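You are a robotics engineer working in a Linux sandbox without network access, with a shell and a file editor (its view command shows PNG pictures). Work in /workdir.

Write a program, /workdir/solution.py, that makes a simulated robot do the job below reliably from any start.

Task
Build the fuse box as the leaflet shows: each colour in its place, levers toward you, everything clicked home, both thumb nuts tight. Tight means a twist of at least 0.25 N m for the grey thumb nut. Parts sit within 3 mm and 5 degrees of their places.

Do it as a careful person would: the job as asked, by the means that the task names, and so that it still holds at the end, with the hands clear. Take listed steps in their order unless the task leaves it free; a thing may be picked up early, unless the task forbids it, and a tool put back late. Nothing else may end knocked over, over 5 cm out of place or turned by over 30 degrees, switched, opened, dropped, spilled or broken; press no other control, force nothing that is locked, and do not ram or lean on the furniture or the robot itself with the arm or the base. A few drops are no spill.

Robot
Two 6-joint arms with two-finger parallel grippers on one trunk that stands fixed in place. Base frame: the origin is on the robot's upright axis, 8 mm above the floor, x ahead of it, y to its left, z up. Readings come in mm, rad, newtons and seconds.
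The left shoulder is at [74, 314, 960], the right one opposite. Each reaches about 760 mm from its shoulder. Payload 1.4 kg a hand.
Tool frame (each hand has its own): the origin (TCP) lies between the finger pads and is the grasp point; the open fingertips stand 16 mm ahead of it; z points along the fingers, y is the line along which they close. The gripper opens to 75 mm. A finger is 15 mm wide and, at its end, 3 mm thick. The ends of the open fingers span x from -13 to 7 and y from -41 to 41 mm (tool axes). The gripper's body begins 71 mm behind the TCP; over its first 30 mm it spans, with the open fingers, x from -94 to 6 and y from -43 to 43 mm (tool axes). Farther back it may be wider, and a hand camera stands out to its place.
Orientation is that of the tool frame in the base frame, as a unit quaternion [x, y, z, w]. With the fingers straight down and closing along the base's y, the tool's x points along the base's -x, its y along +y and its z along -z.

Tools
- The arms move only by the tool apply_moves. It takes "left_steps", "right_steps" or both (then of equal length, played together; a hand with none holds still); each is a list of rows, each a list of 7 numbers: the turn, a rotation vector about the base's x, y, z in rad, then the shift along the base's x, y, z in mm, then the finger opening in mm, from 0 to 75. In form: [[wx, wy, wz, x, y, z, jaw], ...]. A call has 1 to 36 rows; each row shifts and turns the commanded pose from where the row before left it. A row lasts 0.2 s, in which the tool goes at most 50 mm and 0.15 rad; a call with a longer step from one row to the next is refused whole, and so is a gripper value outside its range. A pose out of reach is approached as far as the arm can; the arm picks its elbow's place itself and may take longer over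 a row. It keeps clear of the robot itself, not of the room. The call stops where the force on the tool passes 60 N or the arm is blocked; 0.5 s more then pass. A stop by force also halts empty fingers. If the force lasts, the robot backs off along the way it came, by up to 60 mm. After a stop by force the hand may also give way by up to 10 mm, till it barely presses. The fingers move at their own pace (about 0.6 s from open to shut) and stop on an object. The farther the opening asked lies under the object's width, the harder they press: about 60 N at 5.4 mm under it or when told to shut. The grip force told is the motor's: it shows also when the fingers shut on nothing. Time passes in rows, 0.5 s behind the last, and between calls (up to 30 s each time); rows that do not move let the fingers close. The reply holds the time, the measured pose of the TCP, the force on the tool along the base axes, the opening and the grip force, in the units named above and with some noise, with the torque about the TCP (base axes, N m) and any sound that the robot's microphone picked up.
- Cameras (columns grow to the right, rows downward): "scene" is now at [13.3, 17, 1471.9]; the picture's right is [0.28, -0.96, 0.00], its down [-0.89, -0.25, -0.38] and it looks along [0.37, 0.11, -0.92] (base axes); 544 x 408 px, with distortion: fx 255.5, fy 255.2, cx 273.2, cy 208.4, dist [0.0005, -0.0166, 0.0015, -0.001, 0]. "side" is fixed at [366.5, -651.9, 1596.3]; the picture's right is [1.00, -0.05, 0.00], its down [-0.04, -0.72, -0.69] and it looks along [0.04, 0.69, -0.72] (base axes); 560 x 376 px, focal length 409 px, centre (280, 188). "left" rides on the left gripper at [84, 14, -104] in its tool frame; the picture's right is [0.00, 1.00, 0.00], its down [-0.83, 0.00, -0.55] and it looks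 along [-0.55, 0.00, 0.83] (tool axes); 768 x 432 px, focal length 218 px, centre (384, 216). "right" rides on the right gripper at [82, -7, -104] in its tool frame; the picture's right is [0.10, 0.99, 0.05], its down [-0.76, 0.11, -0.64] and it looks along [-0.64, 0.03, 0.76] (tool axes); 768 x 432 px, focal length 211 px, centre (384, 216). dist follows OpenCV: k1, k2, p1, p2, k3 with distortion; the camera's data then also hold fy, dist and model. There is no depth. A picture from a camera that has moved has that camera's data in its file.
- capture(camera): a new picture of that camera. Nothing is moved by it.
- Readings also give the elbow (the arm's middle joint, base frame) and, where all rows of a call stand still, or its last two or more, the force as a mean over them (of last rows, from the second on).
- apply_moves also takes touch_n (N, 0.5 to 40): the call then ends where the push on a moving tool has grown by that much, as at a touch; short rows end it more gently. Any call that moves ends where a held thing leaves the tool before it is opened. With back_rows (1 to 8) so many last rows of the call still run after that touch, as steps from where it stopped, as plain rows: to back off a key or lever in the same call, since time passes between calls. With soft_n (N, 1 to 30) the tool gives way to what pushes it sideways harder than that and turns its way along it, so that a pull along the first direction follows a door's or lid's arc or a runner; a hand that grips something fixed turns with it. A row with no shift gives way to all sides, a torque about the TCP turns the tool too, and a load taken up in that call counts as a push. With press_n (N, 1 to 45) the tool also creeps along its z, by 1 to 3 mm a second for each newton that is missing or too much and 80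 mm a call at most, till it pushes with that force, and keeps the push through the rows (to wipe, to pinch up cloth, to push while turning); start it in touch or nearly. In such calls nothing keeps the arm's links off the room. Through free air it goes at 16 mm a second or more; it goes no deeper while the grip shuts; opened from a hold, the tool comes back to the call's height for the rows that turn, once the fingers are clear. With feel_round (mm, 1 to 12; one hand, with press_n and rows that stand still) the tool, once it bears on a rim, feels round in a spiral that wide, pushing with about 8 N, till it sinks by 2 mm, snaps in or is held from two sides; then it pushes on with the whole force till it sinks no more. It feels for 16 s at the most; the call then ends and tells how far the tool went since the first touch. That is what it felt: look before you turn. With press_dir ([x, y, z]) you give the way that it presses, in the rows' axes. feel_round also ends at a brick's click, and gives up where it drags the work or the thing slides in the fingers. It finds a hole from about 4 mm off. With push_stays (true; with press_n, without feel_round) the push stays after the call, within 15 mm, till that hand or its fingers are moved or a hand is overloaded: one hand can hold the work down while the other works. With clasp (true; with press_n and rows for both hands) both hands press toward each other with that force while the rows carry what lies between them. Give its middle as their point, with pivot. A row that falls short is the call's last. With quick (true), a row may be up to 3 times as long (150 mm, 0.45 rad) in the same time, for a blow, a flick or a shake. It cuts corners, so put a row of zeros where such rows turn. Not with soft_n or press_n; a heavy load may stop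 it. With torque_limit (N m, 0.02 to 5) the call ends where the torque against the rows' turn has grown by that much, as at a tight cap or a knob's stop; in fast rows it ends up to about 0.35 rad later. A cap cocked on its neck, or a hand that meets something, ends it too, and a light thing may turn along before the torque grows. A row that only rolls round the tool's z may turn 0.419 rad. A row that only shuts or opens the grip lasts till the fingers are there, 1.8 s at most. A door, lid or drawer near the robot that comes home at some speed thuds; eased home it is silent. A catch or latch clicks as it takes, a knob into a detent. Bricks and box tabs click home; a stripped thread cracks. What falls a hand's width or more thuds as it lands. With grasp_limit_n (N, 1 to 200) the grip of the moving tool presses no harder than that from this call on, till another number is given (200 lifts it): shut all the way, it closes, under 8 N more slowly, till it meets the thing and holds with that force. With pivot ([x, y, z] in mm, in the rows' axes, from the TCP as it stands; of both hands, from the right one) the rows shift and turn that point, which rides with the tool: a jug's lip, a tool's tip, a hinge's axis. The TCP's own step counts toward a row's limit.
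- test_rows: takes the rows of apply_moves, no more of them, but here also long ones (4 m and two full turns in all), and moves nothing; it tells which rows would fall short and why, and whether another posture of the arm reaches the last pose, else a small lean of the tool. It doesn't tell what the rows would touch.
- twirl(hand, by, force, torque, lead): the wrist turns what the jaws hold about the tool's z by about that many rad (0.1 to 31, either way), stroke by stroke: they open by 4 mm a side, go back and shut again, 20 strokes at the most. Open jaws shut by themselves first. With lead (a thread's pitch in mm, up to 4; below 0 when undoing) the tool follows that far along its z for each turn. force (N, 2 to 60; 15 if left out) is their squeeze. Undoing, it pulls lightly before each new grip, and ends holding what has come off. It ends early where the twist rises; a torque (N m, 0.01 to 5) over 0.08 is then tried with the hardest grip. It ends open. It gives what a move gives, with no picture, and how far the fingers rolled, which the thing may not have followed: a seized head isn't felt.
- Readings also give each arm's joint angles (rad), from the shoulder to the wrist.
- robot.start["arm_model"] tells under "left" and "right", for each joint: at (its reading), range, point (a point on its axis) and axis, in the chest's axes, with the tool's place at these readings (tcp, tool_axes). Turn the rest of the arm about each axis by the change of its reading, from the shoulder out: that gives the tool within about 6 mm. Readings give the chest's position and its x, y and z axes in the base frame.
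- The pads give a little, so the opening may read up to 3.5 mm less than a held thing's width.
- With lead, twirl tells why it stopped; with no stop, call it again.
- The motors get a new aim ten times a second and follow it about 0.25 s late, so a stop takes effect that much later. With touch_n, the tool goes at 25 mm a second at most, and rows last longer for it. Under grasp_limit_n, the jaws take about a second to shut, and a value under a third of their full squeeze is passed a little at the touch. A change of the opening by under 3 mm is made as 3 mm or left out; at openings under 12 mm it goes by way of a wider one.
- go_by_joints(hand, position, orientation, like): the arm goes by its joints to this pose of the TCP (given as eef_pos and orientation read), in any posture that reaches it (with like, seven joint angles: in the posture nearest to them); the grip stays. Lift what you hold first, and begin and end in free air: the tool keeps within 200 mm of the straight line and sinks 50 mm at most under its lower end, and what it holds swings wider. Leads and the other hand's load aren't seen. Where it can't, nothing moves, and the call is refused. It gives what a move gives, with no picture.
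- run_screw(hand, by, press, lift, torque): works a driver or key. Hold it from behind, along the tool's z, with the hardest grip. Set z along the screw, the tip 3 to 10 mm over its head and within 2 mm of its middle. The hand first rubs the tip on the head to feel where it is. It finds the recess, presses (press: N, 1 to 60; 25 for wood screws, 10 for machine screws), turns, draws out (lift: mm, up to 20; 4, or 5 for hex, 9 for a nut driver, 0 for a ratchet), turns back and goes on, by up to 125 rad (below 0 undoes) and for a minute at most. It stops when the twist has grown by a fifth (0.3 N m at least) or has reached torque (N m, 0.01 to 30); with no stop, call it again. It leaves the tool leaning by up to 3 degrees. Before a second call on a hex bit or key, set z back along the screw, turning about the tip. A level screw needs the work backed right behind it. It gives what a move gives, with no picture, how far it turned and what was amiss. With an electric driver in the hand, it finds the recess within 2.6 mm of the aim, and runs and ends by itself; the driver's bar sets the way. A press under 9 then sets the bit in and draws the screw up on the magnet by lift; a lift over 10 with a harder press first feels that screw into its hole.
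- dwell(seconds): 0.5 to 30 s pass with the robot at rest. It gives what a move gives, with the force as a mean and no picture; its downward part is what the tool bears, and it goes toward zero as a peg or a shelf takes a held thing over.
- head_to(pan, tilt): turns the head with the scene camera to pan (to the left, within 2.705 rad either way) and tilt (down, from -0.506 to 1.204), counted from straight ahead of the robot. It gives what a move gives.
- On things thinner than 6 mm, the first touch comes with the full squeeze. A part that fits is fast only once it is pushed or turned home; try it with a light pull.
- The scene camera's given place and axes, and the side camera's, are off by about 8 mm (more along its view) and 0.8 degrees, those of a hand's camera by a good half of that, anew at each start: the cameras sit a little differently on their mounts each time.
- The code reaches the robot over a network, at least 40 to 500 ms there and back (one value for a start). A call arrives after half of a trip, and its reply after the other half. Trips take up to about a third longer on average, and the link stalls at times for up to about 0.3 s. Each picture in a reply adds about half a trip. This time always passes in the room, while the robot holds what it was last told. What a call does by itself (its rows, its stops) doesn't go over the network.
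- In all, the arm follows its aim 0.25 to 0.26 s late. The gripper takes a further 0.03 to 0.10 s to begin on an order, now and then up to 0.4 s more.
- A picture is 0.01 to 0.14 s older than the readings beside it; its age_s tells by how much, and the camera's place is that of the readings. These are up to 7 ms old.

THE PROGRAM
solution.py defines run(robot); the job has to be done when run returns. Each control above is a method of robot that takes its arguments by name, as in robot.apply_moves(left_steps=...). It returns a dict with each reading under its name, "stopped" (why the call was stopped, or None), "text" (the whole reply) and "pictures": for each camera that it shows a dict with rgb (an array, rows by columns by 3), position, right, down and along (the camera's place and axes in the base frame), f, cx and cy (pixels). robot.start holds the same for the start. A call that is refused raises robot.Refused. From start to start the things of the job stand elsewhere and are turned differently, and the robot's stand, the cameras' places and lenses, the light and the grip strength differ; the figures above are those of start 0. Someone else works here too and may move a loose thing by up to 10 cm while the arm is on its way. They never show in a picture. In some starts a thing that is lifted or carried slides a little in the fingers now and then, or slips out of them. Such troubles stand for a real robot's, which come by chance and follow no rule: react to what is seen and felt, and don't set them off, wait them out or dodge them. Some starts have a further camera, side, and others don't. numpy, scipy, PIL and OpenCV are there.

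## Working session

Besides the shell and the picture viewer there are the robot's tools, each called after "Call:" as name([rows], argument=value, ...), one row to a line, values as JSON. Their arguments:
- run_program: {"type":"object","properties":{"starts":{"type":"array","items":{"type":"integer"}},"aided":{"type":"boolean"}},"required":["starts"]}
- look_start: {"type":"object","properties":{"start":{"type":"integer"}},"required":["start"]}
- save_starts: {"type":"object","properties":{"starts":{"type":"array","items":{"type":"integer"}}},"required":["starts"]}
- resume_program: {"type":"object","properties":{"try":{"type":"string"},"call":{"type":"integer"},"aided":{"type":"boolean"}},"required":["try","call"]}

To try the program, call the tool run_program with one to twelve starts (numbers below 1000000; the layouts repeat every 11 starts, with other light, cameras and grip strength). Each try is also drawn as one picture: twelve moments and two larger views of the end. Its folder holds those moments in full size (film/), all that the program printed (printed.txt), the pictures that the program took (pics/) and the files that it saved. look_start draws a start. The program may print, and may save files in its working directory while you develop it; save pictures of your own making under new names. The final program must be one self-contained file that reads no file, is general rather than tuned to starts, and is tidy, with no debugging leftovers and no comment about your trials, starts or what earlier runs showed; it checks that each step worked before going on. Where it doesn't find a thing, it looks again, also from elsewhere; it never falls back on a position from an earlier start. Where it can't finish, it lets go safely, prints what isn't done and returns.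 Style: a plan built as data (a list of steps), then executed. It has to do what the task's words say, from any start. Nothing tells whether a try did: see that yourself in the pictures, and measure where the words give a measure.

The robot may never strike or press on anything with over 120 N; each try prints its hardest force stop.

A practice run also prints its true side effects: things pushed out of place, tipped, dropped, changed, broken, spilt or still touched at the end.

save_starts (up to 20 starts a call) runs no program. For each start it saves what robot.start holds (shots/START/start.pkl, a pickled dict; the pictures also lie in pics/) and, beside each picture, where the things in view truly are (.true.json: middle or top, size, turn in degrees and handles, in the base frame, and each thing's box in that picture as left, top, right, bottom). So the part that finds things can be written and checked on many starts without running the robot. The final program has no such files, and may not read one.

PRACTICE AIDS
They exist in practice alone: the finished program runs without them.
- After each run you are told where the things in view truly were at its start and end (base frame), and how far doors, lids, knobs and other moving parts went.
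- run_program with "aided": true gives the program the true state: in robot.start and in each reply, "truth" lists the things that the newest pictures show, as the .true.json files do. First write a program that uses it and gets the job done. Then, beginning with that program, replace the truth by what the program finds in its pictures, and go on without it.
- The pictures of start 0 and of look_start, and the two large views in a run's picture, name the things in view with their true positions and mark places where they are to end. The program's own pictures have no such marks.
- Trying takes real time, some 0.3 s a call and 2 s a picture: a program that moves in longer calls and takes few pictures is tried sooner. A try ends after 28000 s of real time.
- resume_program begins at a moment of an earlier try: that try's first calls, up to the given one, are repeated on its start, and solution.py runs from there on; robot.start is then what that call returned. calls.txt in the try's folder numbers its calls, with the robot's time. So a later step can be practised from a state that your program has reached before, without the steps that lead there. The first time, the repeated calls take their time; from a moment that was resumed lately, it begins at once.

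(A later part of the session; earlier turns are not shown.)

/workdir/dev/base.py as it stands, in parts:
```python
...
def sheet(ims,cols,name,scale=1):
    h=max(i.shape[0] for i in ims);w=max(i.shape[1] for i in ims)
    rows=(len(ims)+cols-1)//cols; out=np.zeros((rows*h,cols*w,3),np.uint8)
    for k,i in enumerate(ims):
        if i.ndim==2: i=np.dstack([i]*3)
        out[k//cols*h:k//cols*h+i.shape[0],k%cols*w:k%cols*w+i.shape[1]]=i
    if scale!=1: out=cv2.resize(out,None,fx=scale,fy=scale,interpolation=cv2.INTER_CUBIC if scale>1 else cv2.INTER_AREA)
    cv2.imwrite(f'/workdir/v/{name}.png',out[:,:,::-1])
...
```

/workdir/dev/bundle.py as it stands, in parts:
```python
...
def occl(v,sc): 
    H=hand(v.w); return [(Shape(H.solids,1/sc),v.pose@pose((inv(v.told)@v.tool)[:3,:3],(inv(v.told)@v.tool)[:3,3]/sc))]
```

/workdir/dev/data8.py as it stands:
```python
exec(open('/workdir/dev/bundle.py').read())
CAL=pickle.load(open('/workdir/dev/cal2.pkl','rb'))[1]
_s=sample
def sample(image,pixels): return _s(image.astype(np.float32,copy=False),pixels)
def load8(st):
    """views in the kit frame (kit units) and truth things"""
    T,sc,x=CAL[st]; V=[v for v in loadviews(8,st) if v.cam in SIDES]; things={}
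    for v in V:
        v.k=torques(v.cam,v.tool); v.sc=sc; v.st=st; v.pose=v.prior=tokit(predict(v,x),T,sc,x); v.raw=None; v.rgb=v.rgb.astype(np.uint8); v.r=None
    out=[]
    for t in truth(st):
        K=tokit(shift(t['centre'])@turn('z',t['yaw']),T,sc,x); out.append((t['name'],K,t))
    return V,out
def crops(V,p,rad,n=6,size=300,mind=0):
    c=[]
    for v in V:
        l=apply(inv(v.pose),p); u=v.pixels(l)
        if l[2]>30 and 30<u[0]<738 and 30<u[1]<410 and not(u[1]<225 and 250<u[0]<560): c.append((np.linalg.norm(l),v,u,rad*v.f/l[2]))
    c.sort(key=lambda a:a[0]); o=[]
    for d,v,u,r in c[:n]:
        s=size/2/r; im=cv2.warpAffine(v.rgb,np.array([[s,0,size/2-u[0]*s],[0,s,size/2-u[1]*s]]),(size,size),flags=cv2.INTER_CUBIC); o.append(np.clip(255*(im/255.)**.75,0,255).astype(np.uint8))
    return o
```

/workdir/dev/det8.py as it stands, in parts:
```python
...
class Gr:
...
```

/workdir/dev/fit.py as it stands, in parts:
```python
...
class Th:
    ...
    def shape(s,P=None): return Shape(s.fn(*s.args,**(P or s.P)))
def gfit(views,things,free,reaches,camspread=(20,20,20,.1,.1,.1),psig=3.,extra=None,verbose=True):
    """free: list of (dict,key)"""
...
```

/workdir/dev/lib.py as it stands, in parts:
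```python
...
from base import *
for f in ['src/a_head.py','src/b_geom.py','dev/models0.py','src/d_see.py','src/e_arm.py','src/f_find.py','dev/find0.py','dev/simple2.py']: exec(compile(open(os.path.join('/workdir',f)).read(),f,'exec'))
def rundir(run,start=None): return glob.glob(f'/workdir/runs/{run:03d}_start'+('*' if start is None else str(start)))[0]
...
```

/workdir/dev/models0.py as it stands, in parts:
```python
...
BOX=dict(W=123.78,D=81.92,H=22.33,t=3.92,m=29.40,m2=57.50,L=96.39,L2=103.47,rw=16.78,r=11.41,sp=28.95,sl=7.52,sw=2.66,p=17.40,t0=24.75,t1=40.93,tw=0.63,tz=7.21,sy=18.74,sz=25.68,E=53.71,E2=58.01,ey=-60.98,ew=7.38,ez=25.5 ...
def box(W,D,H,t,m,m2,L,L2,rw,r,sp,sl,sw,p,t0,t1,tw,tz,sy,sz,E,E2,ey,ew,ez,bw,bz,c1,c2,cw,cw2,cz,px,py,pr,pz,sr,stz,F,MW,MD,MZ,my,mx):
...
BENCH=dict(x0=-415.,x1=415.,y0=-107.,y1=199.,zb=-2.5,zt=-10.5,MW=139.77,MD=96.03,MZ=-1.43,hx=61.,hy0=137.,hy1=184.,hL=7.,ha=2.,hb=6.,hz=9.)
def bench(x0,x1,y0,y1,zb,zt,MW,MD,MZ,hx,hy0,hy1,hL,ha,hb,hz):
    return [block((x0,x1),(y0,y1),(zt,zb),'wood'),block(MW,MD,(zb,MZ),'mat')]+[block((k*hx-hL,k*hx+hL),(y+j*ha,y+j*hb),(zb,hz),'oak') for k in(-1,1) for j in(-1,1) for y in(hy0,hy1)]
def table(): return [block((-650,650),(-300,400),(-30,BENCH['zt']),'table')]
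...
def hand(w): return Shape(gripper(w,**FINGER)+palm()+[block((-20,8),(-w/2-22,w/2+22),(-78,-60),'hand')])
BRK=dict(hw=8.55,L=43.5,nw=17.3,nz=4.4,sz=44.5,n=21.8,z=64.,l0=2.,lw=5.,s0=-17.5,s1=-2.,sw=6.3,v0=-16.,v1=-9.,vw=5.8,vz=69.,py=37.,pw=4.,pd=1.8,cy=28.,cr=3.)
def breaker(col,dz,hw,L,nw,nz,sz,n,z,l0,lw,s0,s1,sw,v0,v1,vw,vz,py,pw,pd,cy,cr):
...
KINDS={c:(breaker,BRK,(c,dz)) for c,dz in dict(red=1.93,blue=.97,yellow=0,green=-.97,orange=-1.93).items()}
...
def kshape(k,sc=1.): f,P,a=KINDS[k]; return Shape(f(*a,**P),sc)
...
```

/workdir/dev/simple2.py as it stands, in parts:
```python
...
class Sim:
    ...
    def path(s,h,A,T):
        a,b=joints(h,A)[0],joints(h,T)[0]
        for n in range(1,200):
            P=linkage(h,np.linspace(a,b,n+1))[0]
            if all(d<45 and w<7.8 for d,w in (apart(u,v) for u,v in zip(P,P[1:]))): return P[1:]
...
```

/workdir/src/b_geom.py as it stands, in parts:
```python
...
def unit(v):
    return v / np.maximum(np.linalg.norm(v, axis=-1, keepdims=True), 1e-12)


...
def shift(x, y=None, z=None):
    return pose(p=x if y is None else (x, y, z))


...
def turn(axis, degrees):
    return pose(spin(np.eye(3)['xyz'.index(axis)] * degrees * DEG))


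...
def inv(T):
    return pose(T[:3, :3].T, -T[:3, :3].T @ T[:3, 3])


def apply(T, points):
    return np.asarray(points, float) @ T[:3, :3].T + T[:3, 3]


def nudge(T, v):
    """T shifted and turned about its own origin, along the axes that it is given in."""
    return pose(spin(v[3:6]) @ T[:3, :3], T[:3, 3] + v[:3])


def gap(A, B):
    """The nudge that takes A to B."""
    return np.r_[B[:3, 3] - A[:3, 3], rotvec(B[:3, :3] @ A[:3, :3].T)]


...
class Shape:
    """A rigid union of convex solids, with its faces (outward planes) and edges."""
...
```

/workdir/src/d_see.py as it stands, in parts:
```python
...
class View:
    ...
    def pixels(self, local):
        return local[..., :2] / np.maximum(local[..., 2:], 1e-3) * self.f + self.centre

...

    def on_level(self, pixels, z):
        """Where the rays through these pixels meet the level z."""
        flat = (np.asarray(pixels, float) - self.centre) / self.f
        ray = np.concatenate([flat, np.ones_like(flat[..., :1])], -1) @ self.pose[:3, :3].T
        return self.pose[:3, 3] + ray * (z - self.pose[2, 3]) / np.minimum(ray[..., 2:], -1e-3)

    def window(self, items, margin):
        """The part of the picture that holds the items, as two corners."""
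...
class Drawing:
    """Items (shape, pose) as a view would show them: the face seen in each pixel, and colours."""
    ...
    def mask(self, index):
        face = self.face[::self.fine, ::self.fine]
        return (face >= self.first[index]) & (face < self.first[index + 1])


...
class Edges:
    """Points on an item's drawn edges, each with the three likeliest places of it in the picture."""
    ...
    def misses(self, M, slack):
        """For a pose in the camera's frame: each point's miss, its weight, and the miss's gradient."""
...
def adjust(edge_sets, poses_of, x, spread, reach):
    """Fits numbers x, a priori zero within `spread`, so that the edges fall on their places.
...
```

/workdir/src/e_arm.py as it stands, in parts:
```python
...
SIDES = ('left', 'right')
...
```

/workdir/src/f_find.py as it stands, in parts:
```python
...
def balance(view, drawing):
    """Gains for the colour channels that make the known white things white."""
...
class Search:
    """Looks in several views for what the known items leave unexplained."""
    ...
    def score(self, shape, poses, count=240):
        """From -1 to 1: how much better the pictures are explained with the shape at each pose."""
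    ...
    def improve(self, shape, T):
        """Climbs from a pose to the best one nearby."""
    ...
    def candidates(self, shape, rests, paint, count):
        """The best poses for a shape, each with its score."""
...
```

```bash
cd /workdir && cat /tmp/a.txt /tmp/b.txt | grep -v gain | sed 's/  */ /g' | cut -c1-64 | paste - - 
```

```text
3 cover 0 0 0.35 0.36 [-25. 19. -0.] [-0. 0.03 1. ]	3 grommet 0 0 0.25 0.41 [-10. 12. -4.] [-0.03 0.13 0.99]
3 grommet 0 0 0.47 0.64 [-25. 18. 2.] [0.35 0. 0.94]	3 earth 90 0 -0.24 -0.11 [-17. -1. 6.] [ 0.01 1. -0.02]
3 bluebar 90 0 -0.41 -0.27 [-25. -8. 0.] [ 0.02 1. -0.01]	3 brownbar 0 0 -0.06 -0.05 [-24. -1. 0.] [0.03 0.02 1. ]
3 blue 0 0 0.08 0.07 [-20. -12. -2.] [ 0. -0.01 1. ]	3 blue 0 0 0.1 0.11 [-19. -10. -2.] [ 0.05 -0.05 1. ]
3 blue 0 0 0.06 0.06 [-21. -12. -3.] [-0.04 0.02 1. ]	3 green 0 0 -0.12 -0.1 [-29. -13. -2.] [-0.04 -0.07 1. ]
3 red 0 0 -0.16 -0.14 [-27. -4. -1.] [ 0.02 -0.05 1. ]	3 red 0 0 -0.02 0.01 [-27. -15. -2.] [-0.06 0.01 1. ]
3 yellow 0 0 -0.17 -0.18 [-21. -8. 0.] [0. 0. 1.]	3 yellow 0 0 0.03 0.07 [-24. -13. -1.] [ 0. -0.06 1. ]
3 orange 0 0 0.15 0.15 [-28. -8. -1.] [-0.03 -0.02 1. ]	3 rcd 90 3 0.09 0.2 [-44. -12. 3.] [-1. -0.08 -0.05]
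strip -0.36195200678601436 [262. 188. -7.]	nut 0.207811811163757 [-203. 177. 0.]
nut -0.08737233479131089 [-325. -29. -6.]	1 cover 0 0 0.36 0.44 [ 16. 7. -12.] [0.01 0.02 1. ]
1 grommet 0 0 0.07 0.25 [ 8. -2. -6.] [ 0.11 -0.19 0.98]	1 grommet 0 0 -0.05 0.01 [13. -3. -7.] [-0.2 -0.03 0.98]
1 earth 0 0 -0.21 -0.15 [ 4. -5. -0.] [0.01 0.03 1. ]	1 bluebar 3 0 -0.11 -0.07 [ 9. -2. -5.] [-0. -0.02 1. ]
1 brownbar 90 4 0.17 0.51 [ 10. 1. -11.] [-0. -1. -0.01]	1 blue 0 0 0.19 0.28 [ 9. 3. -3.] [ 0.1 -0.05 0.99]
1 blue 0 0 0.26 0.27 [ 9. -2. 6.] [ 0.07 -0.04 1. ]	1 blue 0 0 0.12 0.13 [ 8. 3. -3.] [ 0.02 -0.02 1. ]
1 green 0 0 -0.32 -0.25 [ 8. 7. -2.] [-0.1 0. 0.99]	1 red 0 0 -0.15 -0.11 [9. 0. 1.] [-0.1 0.01 0.99]
1 red 0 0 -0.25 -0.23 [11. 1. -1.] [-0.08 0.03 1. ]	1 yellow 0 0 -0.23 -0.22 [ 7. 2. -3.] [-0.01 0. 1. ]
1 yellow 0 0 -0.12 -0.14 [ 6. 4. -3.] [ 0.01 -0.02 1. ]	1 orange 97 5 0.7 0.77 [-1. 12. -5.] [ 1. 0.01 -0.1 ]
1 rcd 90 3 0.23 0.29 [-7. 11. -5.] [-1. -0.04 0.01]	strip -0.18120477439990246 [414. 204. -10.]
nut 0.4081435042326514 [121. 113. -1.]	nut 0.13215890975733421 [-106. 146. -2.]
4 cover 0 0 0.29 0.31 [16. -3. -5.] [0. 0.02 1. ]	4 grommet 0 0 0.1 0.14 [ 18. -10. -2.] [-0.02 0.02 1. ]
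4 grommet 0 0 0.19 0.24 [ 15. -12. 1.] [ 0.19 -0.05 0.98]	4 earth 0 0 -0.43 -0.4 [ 12. -10. 1.] [-0. -0.01 1. ]
4 bluebar 0 0 0.07 0.07 [18. -4. -1.] [-0. 0.01 1. ]	4 brownbar 0 0 0.06 0.07 [17. -6. 0.] [0. 0.03 1. ]
4 blue 0 0 0.07 0.17 [12. 4. -1.] [0.03 0.03 1. ]	4 blue 0 0 0.21 0.15 [ 9. -0. 0.] [0.05 0.02 1. ]
4 blue 0 0 0.06 0.08 [14. -0. -0.] [-0.05 0.01 1. ]	4 green 0 0 -0.07 -0.08 [15. 6. -2.] [0.01 0.01 1. ]
4 red 0 0 -0.13 -0.11 [ 6. 7. -3.] [0.01 0.02 1. ]	4 red 0 0 -0.05 -0.09 [14. 2. 1.] [-0. 0. 1.]
4 yellow 0 0 0.02 0.06 [11. 3. -0.] [-0.05 -0.02 1. ]	4 yellow 0 0 -0.07 -0.04 [12. 0. 1.] [-0.05 -0.01 1. ]
4 orange 90 3 0.48 0.5 [14. 14. -2.] [-1. -0.03 0.01]	4 rcd 90 6 0.1 0.2 [15. 6. -2.] [ 1. -0.01 -0.07]
strip 0.013738654973562811 [408. 183. -1.]	nut 0.19082513798078662 [-256. 169. -0.]
nut -0.015297573323779507 [-137. 193. -1.]	6 cover 0 0 0.37 0.38 [-6. -1. -3.] [-0.01 -0. 1. ]
6 grommet 0 0 0.18 0.22 [ 1. -9. 1.] [0.04 0.01 1. ]	6 grommet 0 0 0.17 0.31 [ 1. -8. 0.] [-0.2 -0.12 0.97]
6 earth 0 0 -0.39 -0.39 [ -0. -11. 2.] [0.01 0.02 1. ]	6 bluebar 0 0 -0.04 -0.04 [-5. -6. -6.] [-0.01 0.04 1. ]
6 brownbar 4 0 -0.06 -0.01 [ -2. -11. -1.] [-0.04 -0.03 1. ]	6 blue 0 0 0.21 0.19 [ -2. -11. -0.] [ 0.03 -0.03 1. ]
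6 blue 0 0 0.14 0.12 [ -4. -11. 1.] [-0.02 -0.02 1. ]	6 blue 0 0 0.24 0.24 [ -3. -12. -1.] [-0.01 0.01 1. ]
6 green 0 0 0.05 0.06 [ -2. -11. 1.] [-0.04 0.01 1. ]	6 red 0 0 0.15 0.16 [ -4. -11. -4.] [-0.06 -0.01 1. ]
6 red 0 0 -0.02 -0.1 [ -3. -13. -4.] [0.05 0.01 1. ]	6 yellow 0 0 -0.13 -0.14 [ -3. -12. -1.] [-0. -0.02 1. ]
6 yellow 0 0 -0.17 -0.18 [ -4. -13. -1.] [-0.01 0.03 1. ]	6 orange 90 3 0.41 0.47 [-4. -7. -0.] [-1. -0.01 -0.01]
6 rcd 90 7 0.01 0.03 [-19. 1. 0.] [ 1. 0.01 -0.08]	strip 0.1172135730512463 [384. 218. -20.]
nut 0.24870286664454355 [-225. 183. 1.]	nut 0.23342539500570758 [-210. 146. 1.]
7 cover 0 0 0.3 0.32 [-19. 16. -3.] [-0. 0.01 1. ]	7 grommet 0 0 0.25 0.28 [-11. 8. 0.] [ 0. -0.03 1. ]
7 grommet 0 0 0.06 0.22 [-14. 13. -1.] [ 0.3 -0.01 0.96]	7 earth 90 0 0.01 0.02 [-12. 9. 3.] [ 0. 1. -0.02]
7 bluebar 90 4 0.09 0.29 [-21. 26. -7.] [ 0.05 -1. 0. ]	7 brownbar 0 0 -0.05 -0.02 [-17. -1. -2.] [-0.01 0.07 1. ]
7 blue 0 0 -0.08 0.01 [-12. -6. -3.] [-0.02 0.02 1. ]	7 blue 0 0 -0.05 0.03 [-17. -7. 0.] [-0.02 -0.03 1. ]
7 blue 0 0 0.06 0.06 [-14. -7. -1.] [-0.04 -0. 1. ]	7 green 0 0 -0.2 -0.22 [-14. -7. -0.] [ 0.01 -0.03 1. ]
7 red 0 0 -0.1 -0.09 [-8. -5. 1.] [-0. -0.07 1. ]	7 red 0 0 -0.15 -0.12 [-8. -6. -1.] [ 0.1 -0.01 0.99]
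7 yellow 0 0 -0.04 -0.02 [-11. -3. -0.] [ 0.02 -0.02 1. ]	7 yellow 0 0 0.06 0.04 [-11. -11. -2.] [-0.01 0.06 1. ]
7 orange 0 0 0.01 -0.06 [-12. -8. -2.] [ 0.05 -0. 1. ]	7 rcd 90 3 0.16 0.41 [-29. 17. 5.] [-1. -0.04 -0.08]
strip -0.18643869228276677 [405. 167. -2.]	nut 0.18053865993434925 [-253. 172. -0.]
nut 0.07356786149274802 [-174. 164. 1.]	10 cover 0 0 0.37 0.39 [ 8. -1. -4.] [0. 0.01 1. ]
10 grommet 21 0 0.42 0.47 [ -0. -15. 5.] [-0.06 0. 1. ]	10 grommet 0 0 0.31 0.54 [ 2. -14. 1.] [-0.25 0.07 0.96]
10 earth 0 0 -0.55 -0.52 [ 0. -14. 2.] [-0.03 0.01 1. ]	10 bluebar 0 0 -0.04 -0.03 [ 1. -3. -6.] [-0. 0.03 1. ]
10 brownbar 7 0 -0.15 -0.12 [ 5. -10. -1.] [-0.03 -0.03 1. ]	10 blue 0 0 -0.13 -0.1 [ 5. -8. 1.] [-0.05 -0. 1. ]
10 blue 0 0 0.03 0.04 [ 2. -8. 1.] [-0.04 -0.06 1. ]	10 blue 0 0 0.07 0.05 [ 5. -10. 0.] [ 0.03 -0.06 1. ]
10 green 0 0 -0.02 0.02 [ 4. -10. 3.] [-0.07 0.04 1. ]	10 red 0 0 0.1 0.11 [ 4. -7. 1.] [ 0.03 -0.05 1. ]
10 red 0 0 -0.32 -0.31 [ 2. -4. -2.] [ 0.03 -0. 1. ]	10 yellow 0 0 -0.07 -0.09 [ 3. -5. 1.] [-0.02 -0.03 1. ]
10 yellow 0 0 0.03 -0.03 [ 2. -8. 3.] [ 0. -0.01 1. ]	10 orange 0 0 -0.13 -0.12 [ 3. -11. 3.] [-0.03 -0.05 1. ]
10 rcd 90 1 0.27 0.3 [-12. 6. 2.] [-1. -0.03 0.02]	strip -0.14453614668764023 [420. 207. -1.]
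nut 0.32529766176475605 [-238. 180. -0.]	nut 0.21130032123314516 [-187. 162. 1.]
```

```bash
cd /workdir && cat > dev/fit8.py <<'E'
exec(open('/workdir/dev/det8.py').read().split("if __name__")[0])
def setup(st,sel=None):
    f=f'/workdir/dev/st{st}.pkl'
    V,tr=load8(st)
    if os.path.exists(f):
        gains,poses,found=pickle.load(open(f,'rb'))
        for v,p in zip(V,poses): v.pose=p; v.rgb=np.minimum(v.rgb*gains[v.cam],255).astype(np.uint8)
    else:
        known=[(Shape(box(**BOX)),I),(Shape(bench(**BENCH)),I),(Shape(table()),I)]; gains={}
        for c in SIDES:
            G=[]
            for v in V[::3]:
                if v.cam==c: v.raw=v.rgb.astype(np.float32); G.append(balance(v,Drawing(v,known+occl(v,v.sc),fine=1))); v.raw=None
            gains[c]=np.median([g for g in G if g is not None],0)
        for v in V: v.rgb=np.minimum(v.rgb*gains[v.cam],255).astype(np.uint8)
        found=[('bench',I)]+pickle.load(open(f'/workdir/dev/found{st}.pkl','rb'))
    th=[Th(box,BOX,I),Th(table,{},I,use=False)]; th[0].kind='box'; th[1].kind='table'
    for k,T in found:
        f,P,a=(bench,BENCH,()) if k=='bench' else KINDS[k]; t=Th(f,P,T,(3,3,2,.03,.03,.05),a); t.kind=k; th.append(t)
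    for t in th: t.only=V
    return V,th,gains
def store(st,V,th,gains): pickle.dump((gains,[v.pose for v in V],[(t.kind,t.T) for t in th[2:]]),open(f'/workdir/dev/st{st}.pkl','wb'))
def items(th): return [(t.shape(),t.T) for t in th]
def supports(V,th,reach=3):
    it=items(th); S=np.zeros((len(th),2))
    for v in V:
        d=Drawing(v,it+occl(v,v.sc))
        for j in range(len(th)):
            e=Edges(d,j,reach)
            if len(e.points): S[j]+=e.misses(inv(v.pose)@th[j].T,.8)[1].sum(),len(e.points)
    return ' '.join(f'{t.kind}:{a/max(b,1):.2f}' for t,(a,b) in zip(th,S))
def useful(V): return [v for i,v in enumerate(V) if v.tag!='box' or i%3==0]
CS=(1.5,1.5,1.5,.006,.006,.006)
E
cat > /tmp/t.py <<'E'
exec(open('/workdir/dev/fit8.py').read())
for st in map(int,sys.argv[1:]):
    V,th,gains=setup(st); U=useful(V)
    rest=[t for t in th if t.kind!='strip']; it=items(rest); W=[v for v in V if v.tag=='survey' and v.cam=='right']+[V[26],V[31]]
    old=[v.rgb for v in W]
    for v in W: v.rgb=v.rgb.astype(np.float32)
    G=Gr(); G.holds=lambda p:(p[:,0]>150)&(p[:,0]<410)&(p[:,1]>-110)&(p[:,1]<60)
    S=Search(W,lambda v:it+occl(v,v.sc),G); s,T=max(S.candidates(kshape('strip'),[I],'red',8)+S.candidates(kshape('strip'),[I],'blue',8),key=lambda c:c[0]); print(s,T[:3,3])
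    for v,o in zip(W,old): v.rgb=o
    [t for t in th if t.kind=='strip'][0].T=T
    t0=time.time(); gfit(U,th,[],(8,5,3),CS,extra=lambda v:occl(v,v.sc)); print(st,time.time()-t0,supports(U,th),flush=True); store(st,V,th,gains)
    print('bench',gap(I,th[2].T))
E
(OMP_NUM_THREADS=1 python /tmp/t.py 3 1 4 > /tmp/a.txt 2>&1 &  OMP_NUM_THREADS=1 python /tmp/t.py 6 7 10 > /tmp/b.txt 2>&1; wait); cat /tmp/a.txt /tmp/b.txt
```

```text
0.38855468352487593 [275.929  -7.801  -1.558]
support 0.41 rms 0.481 
3 5.373758316040039 box:0.53 table:0.01 bench:0.44 cover:0.38 grommet:0.63 grommet:0.37 earth:0.24 bluebar:0.37 brownbar:0.50 blue:0.37 blue:0.30 blue:0.36 green:0.29 red:0.28 red:0.32 yellow:0.31 yellow:0.32 orange:0.29 rcd:0.52 strip:0.24 nut:0.34 nut:0.42
bench [-0.023  0.278 -0.2    0.005  0.    -0.   ]
-0.4155268374015598 [243.472 -10.963  -5.42 ]
support 0.41 rms 0.498 
1 5.153783082962036 box:0.49 table:0.01 bench:0.51 cover:0.37 grommet:0.62 grommet:0.50 earth:0.34 bluebar:0.48 brownbar:0.00 blue:0.30 blue:0.28 blue:0.29 green:0.23 red:0.31 red:0.26 yellow:0.28 yellow:0.27 orange:0.27 rcd:0.38 strip:0.22 nut:0.50 nut:0.53
bench [ 0.136  0.46  -0.198  0.001 -0.001  0.001]
0.13335053127987606 [295.056 -28.4     0.64 ]
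support 0.439 rms 0.485 
4 5.618664503097534 box:0.55 table:0.02 bench:0.50 cover:0.39 grommet:0.42 grommet:0.65 earth:0.40 bluebar:0.46 brownbar:0.61 blue:0.31 blue:0.33 blue:0.31 green:0.29 red:0.31 red:0.32 yellow:0.31 yellow:0.28 orange:0.20 rcd:0.52 strip:0.32 nut:0.40 nut:0.35
bench [-0.218  0.197 -0.324  0.003 -0.    -0.001]
-0.24916362517790244 [241.411 -16.043  -0.782]
support 0.379 rms 0.485 
6 6.008662939071655 box:0.50 table:0.01 bench:0.41 cover:0.34 grommet:0.48 grommet:0.49 earth:0.28 bluebar:0.35 brownbar:0.45 blue:0.29 blue:0.29 blue:0.28 green:0.31 red:0.28 red:0.28 yellow:0.27 yellow:0.27 orange:0.16 rcd:0.23 strip:0.31 nut:0.34 nut:0.37
bench [-0.166  0.209 -0.395  0.002 -0.    -0.   ]
-0.3174776467192786 [284.982 -25.606   1.52 ]
support 0.443 rms 0.469 
7 5.503555059432983 box:0.52 table:0.01 bench:0.52 cover:0.41 grommet:0.63 grommet:0.64 earth:0.39 bluebar:0.08 brownbar:0.62 blue:0.33 blue:0.31 blue:0.31 green:0.28 red:0.29 red:0.33 yellow:0.30 yellow:0.34 orange:0.28 rcd:0.31 strip:0.29 nut:0.45 nut:0.47
bench [ 0.055  0.289 -0.026  0.005 -0.001 -0.001]
-0.18090981570089792 [247.815 -20.019  -4.523]
support 0.425 rms 0.515 
10 5.628877639770508 box:0.53 table:0.01 bench:0.48 cover:0.40 grommet:0.54 grommet:0.65 earth:0.34 bluebar:0.44 brownbar:0.53 blue:0.30 blue:0.30 blue:0.26 green:0.32 red:0.33 red:0.24 yellow:0.32 yellow:0.32 orange:0.31 rcd:0.12 strip:0.31 nut:0.34 nut:0.41
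bench [ 0.14   0.406 -0.495  0.004 -0.001  0.   ]
```

```bash
cd /workdir && cat >> dev/fit8.py <<'E'
def closeups(V,th,t,n=2,size=300,rad=None,drawn=True,at=None):
    sh=t.shape(); p=apply(t.T,sh.middle if at is None else at); rad=rad or sh.radius*1.1; c=[]; it=items(th); j=th.index(t)
    for v in V:
        l=apply(inv(v.pose),p); u=v.pixels(l)
        if l[2]>30 and 30<u[0]<738 and 30<u[1]<410:
            d=Drawing(v,it+occl(v,v.sc),v.window([(sh,t.T)],3),fine=1); c.append((-d.mask(j).sum()*(l[2]/np.linalg.norm(l))**2,v,l))
    c.sort(key=lambda a:a[0]); o=[]
    for _,v,l in c[:n]:
        z=unit(l); x=unit(np.cross([0,1,0],z)); R=np.c_[x,np.cross(z,x),z]; f=size/2/rad*np.linalg.norm(l)
        H=np.array([[v.f,0,v.centre[0]-.5],[0,v.f,v.centre[1]-.5],[0,0,1]])@R@np.linalg.inv([[f,0,size/2-.5],[0,f,size/2-.5],[0,0,1]])
        for im in [v.rgb]+([Drawing(v,it+occl(v,v.sc)).rgb] if drawn else []):
            o.append(np.clip(cv2.warpPerspective(im,H,(size,size),flags=cv2.INTER_CUBIC|cv2.WARP_INVERSE_MAP),0,255).astype(np.uint8))
    return o
E
cat > /tmp/t.py <<'E'
exec(open('/workdir/dev/fit8.py').read())
ims=[]
for st,ks in((3,('yellow','red','green','orange','rcd')),(6,('orange','red')),(4,('red','orange'))):
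    V,th,gains=setup(st)
    for k in ks: ims+=closeups(V,th,[t for t in th if t.kind==k][-1 if st==3 else 0],1 if (st,k)!=(3,'red') else 2,380)
sheet(ims,4,'a')
E
OMP_NUM_THREADS=1 python /tmp/t.py
```

```text
(no output)
```

View /workdir/v/a.png

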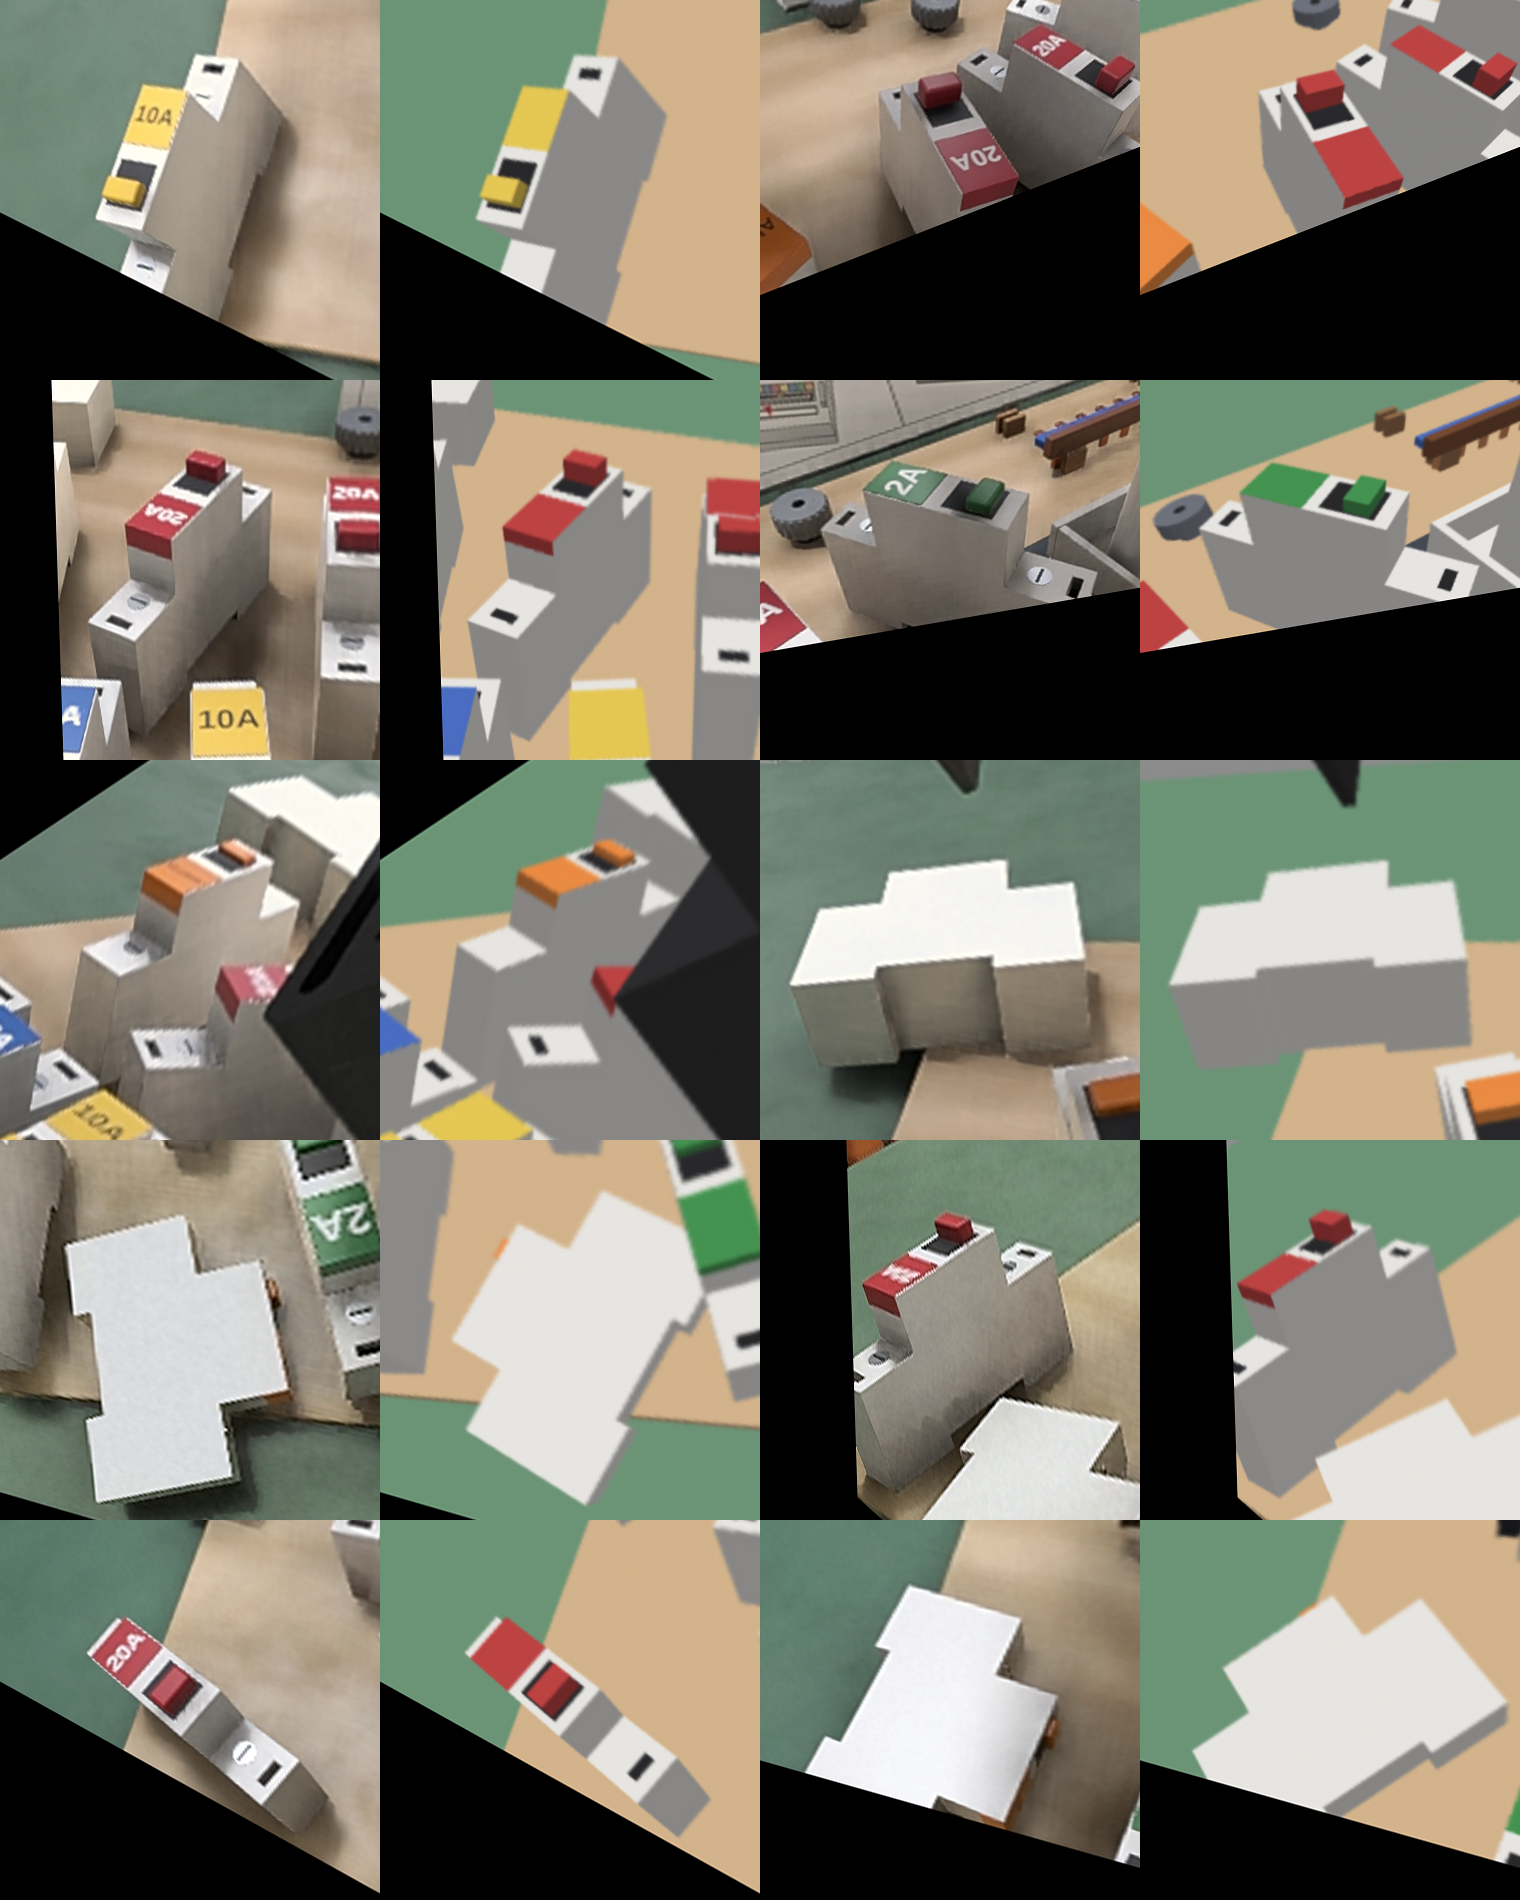

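```bash
cd /workdir && cat >> src/f_find.py <<'E'

    def settle(self, shape, T):
        """Fits a pose to the edges in the views.  Gives it with the share of edges that were found."""
        middle = shift(shape.middle)
        for reach in (6, 3, 2):
            sets = [Edges(Drawing(view, [(shape, T)] + self.items_in(view), view.window([(shape, T)], 8)), 0, reach)
                    for view in self.views if view.shows(apply(T, shape.middle))]
            sets = [edges for edges in sets if len(edges.points)]
            if not sets:
                return T, 0.0

            def poses_of(x):
                return [inv(edges.view.pose) @ nudge(T @ middle, x) @ inv(middle) for edges in sets]

            x, _, support = adjust(sets, poses_of, np.zeros(6), [4, 4, 2, 0.04, 0.04, 0.15], reach)
            T = nudge(T @ middle, x) @ inv(middle)
        return T, sum(support) / (sum(len(edges.points) for edges in sets) + 10)
E
python - <<'E'
s=open('src/d_see.py').read()
s=s.replace('''    def on_level(self''','''    def shows(self, point):
        local = apply(inv(self.pose), point)
        return local[2] > 30 and (abs(self.pixels(local) - self.centre) < self.size * 0.55).all()

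    def on_level(self''')
open('src/d_see.py','w').write(s)
E
sed -i 's/l0=2.,lw=5./l0=2.,lw=9./g' dev/models0.py
cat > /tmp/t.py <<'E'
exec(open('/workdir/dev/fit8.py').read())
for st in map(int,sys.argv[1:]):
    V,th,gains=setup(st); U=useful(V); W=[v for v in V if v.tag=='survey']+[V[0],V[16],V[26],V[31]]
    old=[v.rgb for v in W]
    for v in W: v.rgb=v.rgb.astype(np.float32)
    for t in th[3:]:
        if abs(t.T[2,2])>.5 and t.kind!='strip': continue
        it=items([u for u in th if u is not t]); sh=t.shape(); c=apply(t.T,sh.middle)
        S=Search(W,lambda v:it+occl(v,v.sc),Gr()); R=[]
        rests=[I] if t.kind=='strip' else SY if t.kind in('rcd','orange') else SX
        for r in rests:
            for a in range(0,360,20):
                T=shift(c)@turn('z',a)@r@shift(-sh.middle); T[2,3]+=(-2.5 if c[1]<205 else -10.5)-apply(T,sh.corners)[:,2].min()
                T=S.improve(sh,T); R.append((S.score(sh,T[None])[0],T))
        R.sort(key=lambda r:-r[0]); Q=[(*S.settle(sh,T),s) for s,T in R[:8]]+[(*S.settle(sh,t.T),9)]; Q.sort(key=lambda q:-q[1])
        print(st,t.kind,[(round(q[1],2),round(q[2],2)) for q in Q[:5]],Q[0][0][2,:3].round(2),flush=True); t.T=Q[0][0]
    for v,o in zip(W,old): v.rgb=o
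    gfit(U,th,[],(4,3),CS,extra=lambda v:occl(v,v.sc)); store(st,V,th,gains)
E
(OMP_NUM_THREADS=1 python /tmp/t.py 3 1 4 > /tmp/a.txt 2>&1 &  OMP_NUM_THREADS=1 python /tmp/t.py 6 7 10 > /tmp/b.txt 2>&1; wait); cat /tmp/a.txt /tmp/b.txt | sed 's/np.float64//g'
cat > /tmp/u.py <<'E'
exec(open('/workdir/dev/fit8.py').read())
ims=[]
for st,ks in((3,('earth','grommet','nut','strip','brownbar')),(6,('earth','grommet','nut')),(4,('grommet','bluebar'))):
    V,th,gains=setup(st)
    for k in ks: ims+=closeups(V,th,[t for t in th if t.kind==k][0],1,380)
sheet(ims,4,'a')
E
OMP_NUM_THREADS=1 python /tmp/u.py
```

```text
3 earth [((0.17), (-0.08)), ((0.16), (-0.07)), ((0.16), 9), ((0.16), (-0.06)), ((0.16), (-0.09))] [-0.08 -0.99 -0.09]
3 bluebar [((0.41), (-0.09)), ((0.41), (-0.1)), ((0.32), (0.07)), ((0.32), 9), ((0.32), (0.12))] [-0.   -1.    0.01]
3 rcd [((0.5), (0.34)), ((0.5), (0.29)), ((0.5), 9), ((0.49), (0.33)), ((0.47), (0.24))] [-1.    0.01 -0.01]
3 strip [((0.25), (0.25)), ((0.25), (0.27)), ((0.25), 9), ((0.23), (-0.43)), ((0.07), (-0.48))] [-0.    0.25  0.97]
support 0.423 rms 0.481 
1 brownbar [(0.0, (0.58)), (0.0, (0.57)), (0.0, (0.55)), (0.0, (0.55)), (0.0, (0.54))] [-0.    1.   -0.01]
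1 orange [((0.22), 9), ((0.2), (0.74)), ((0.2), (0.73)), ((0.2), (0.76)), ((0.18), (0.75))] [0.99 0.03 0.14]
1 rcd [((0.36), (0.27)), ((0.35), 9), ((0.35), (0.32)), ((0.35), (0.35)), ((0.35), (0.34))] [-1.    0.01 -0.01]
1 strip [((0.21), (-0.48)), ((0.2), (-0.46)), ((0.18), 9), ((0.13), (-0.31)), ((0.13), (-0.33))] [-0.01 -0.02  1.  ]
support 0.41 rms 0.494 
4 orange [((0.48), (0.5)), ((0.48), (0.5)), ((0.48), (0.52)), ((0.48), (0.54)), ((0.13), (0.56))] [1.   0.   0.01]
4 rcd [((0.51), (0.26)), ((0.51), (0.27)), ((0.51), 9), ((0.49), (0.24)), ((0.48), (0.21))] [ 1. -0.  0.]
4 strip [((0.3), 9), ((0.29), (-0.07)), ((0.29), (-0.09)), ((0.12), (-0.57)), ((0.1), (-0.57))] [-0.01 -0.25  0.97]
support 0.441 rms 0.48 
6 orange [((0.39), (0.52)), ((0.38), (0.5)), ((0.38), (0.53)), ((0.38), (0.53)), ((0.37), (0.51))] [ 1.    0.01 -0.02]
6 rcd [((0.22), (0.1)), ((0.22), (0.1)), ((0.21), (0.08)), ((0.21), (0.11)), ((0.19), 9)] [-1.    0.01  0.01]
6 strip [((0.28), (-0.12)), ((0.28), (-0.08)), ((0.27), (-0.06)), ((0.27), 9), ((0.14), (-0.52))] [ 0.   -0.27  0.96]
support 0.381 rms 0.478 
7 earth [((0.34), (0.05)), ((0.34), (0.04)), ((0.34), (0.04)), ((0.34), (0.05)), ((0.34), (0.01))] [-0.01  1.    0.08]
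7 bluebar [((0.29), (0.24)), ((0.28), (0.27)), ((0.28), (0.31)), ((0.28), (0.27)), ((0.27), (0.25))] [-0.    1.    0.07]
7 rcd [((0.29), (0.47)), ((0.29), 9), ((0.29), (0.46)), ((0.29), (0.49)), ((0.19), (0.34))] [-1.    0.01 -0.02]
7 strip [((0.29), (-0.41)), ((0.29), 9), ((0.29), (-0.43)), ((0.26), (-0.48)), ((0.16), (-0.52))] [-0.   -0.32  0.95]
support 0.441 rms 0.469 
10 rcd [((0.16), (0.4)), ((0.13), 9), ((0.11), (0.41)), ((0.09), (0.37)), ((0.08), (0.36))] [-0.99  0.   -0.12]
10 strip [((0.27), (-0.22)), ((0.27), (-0.22)), ((0.27), 9), ((0.12), (-0.52)), ((0.09), (-0.52))] [-0.01 -0.31  0.95]
support 0.425 rms 0.515 
```

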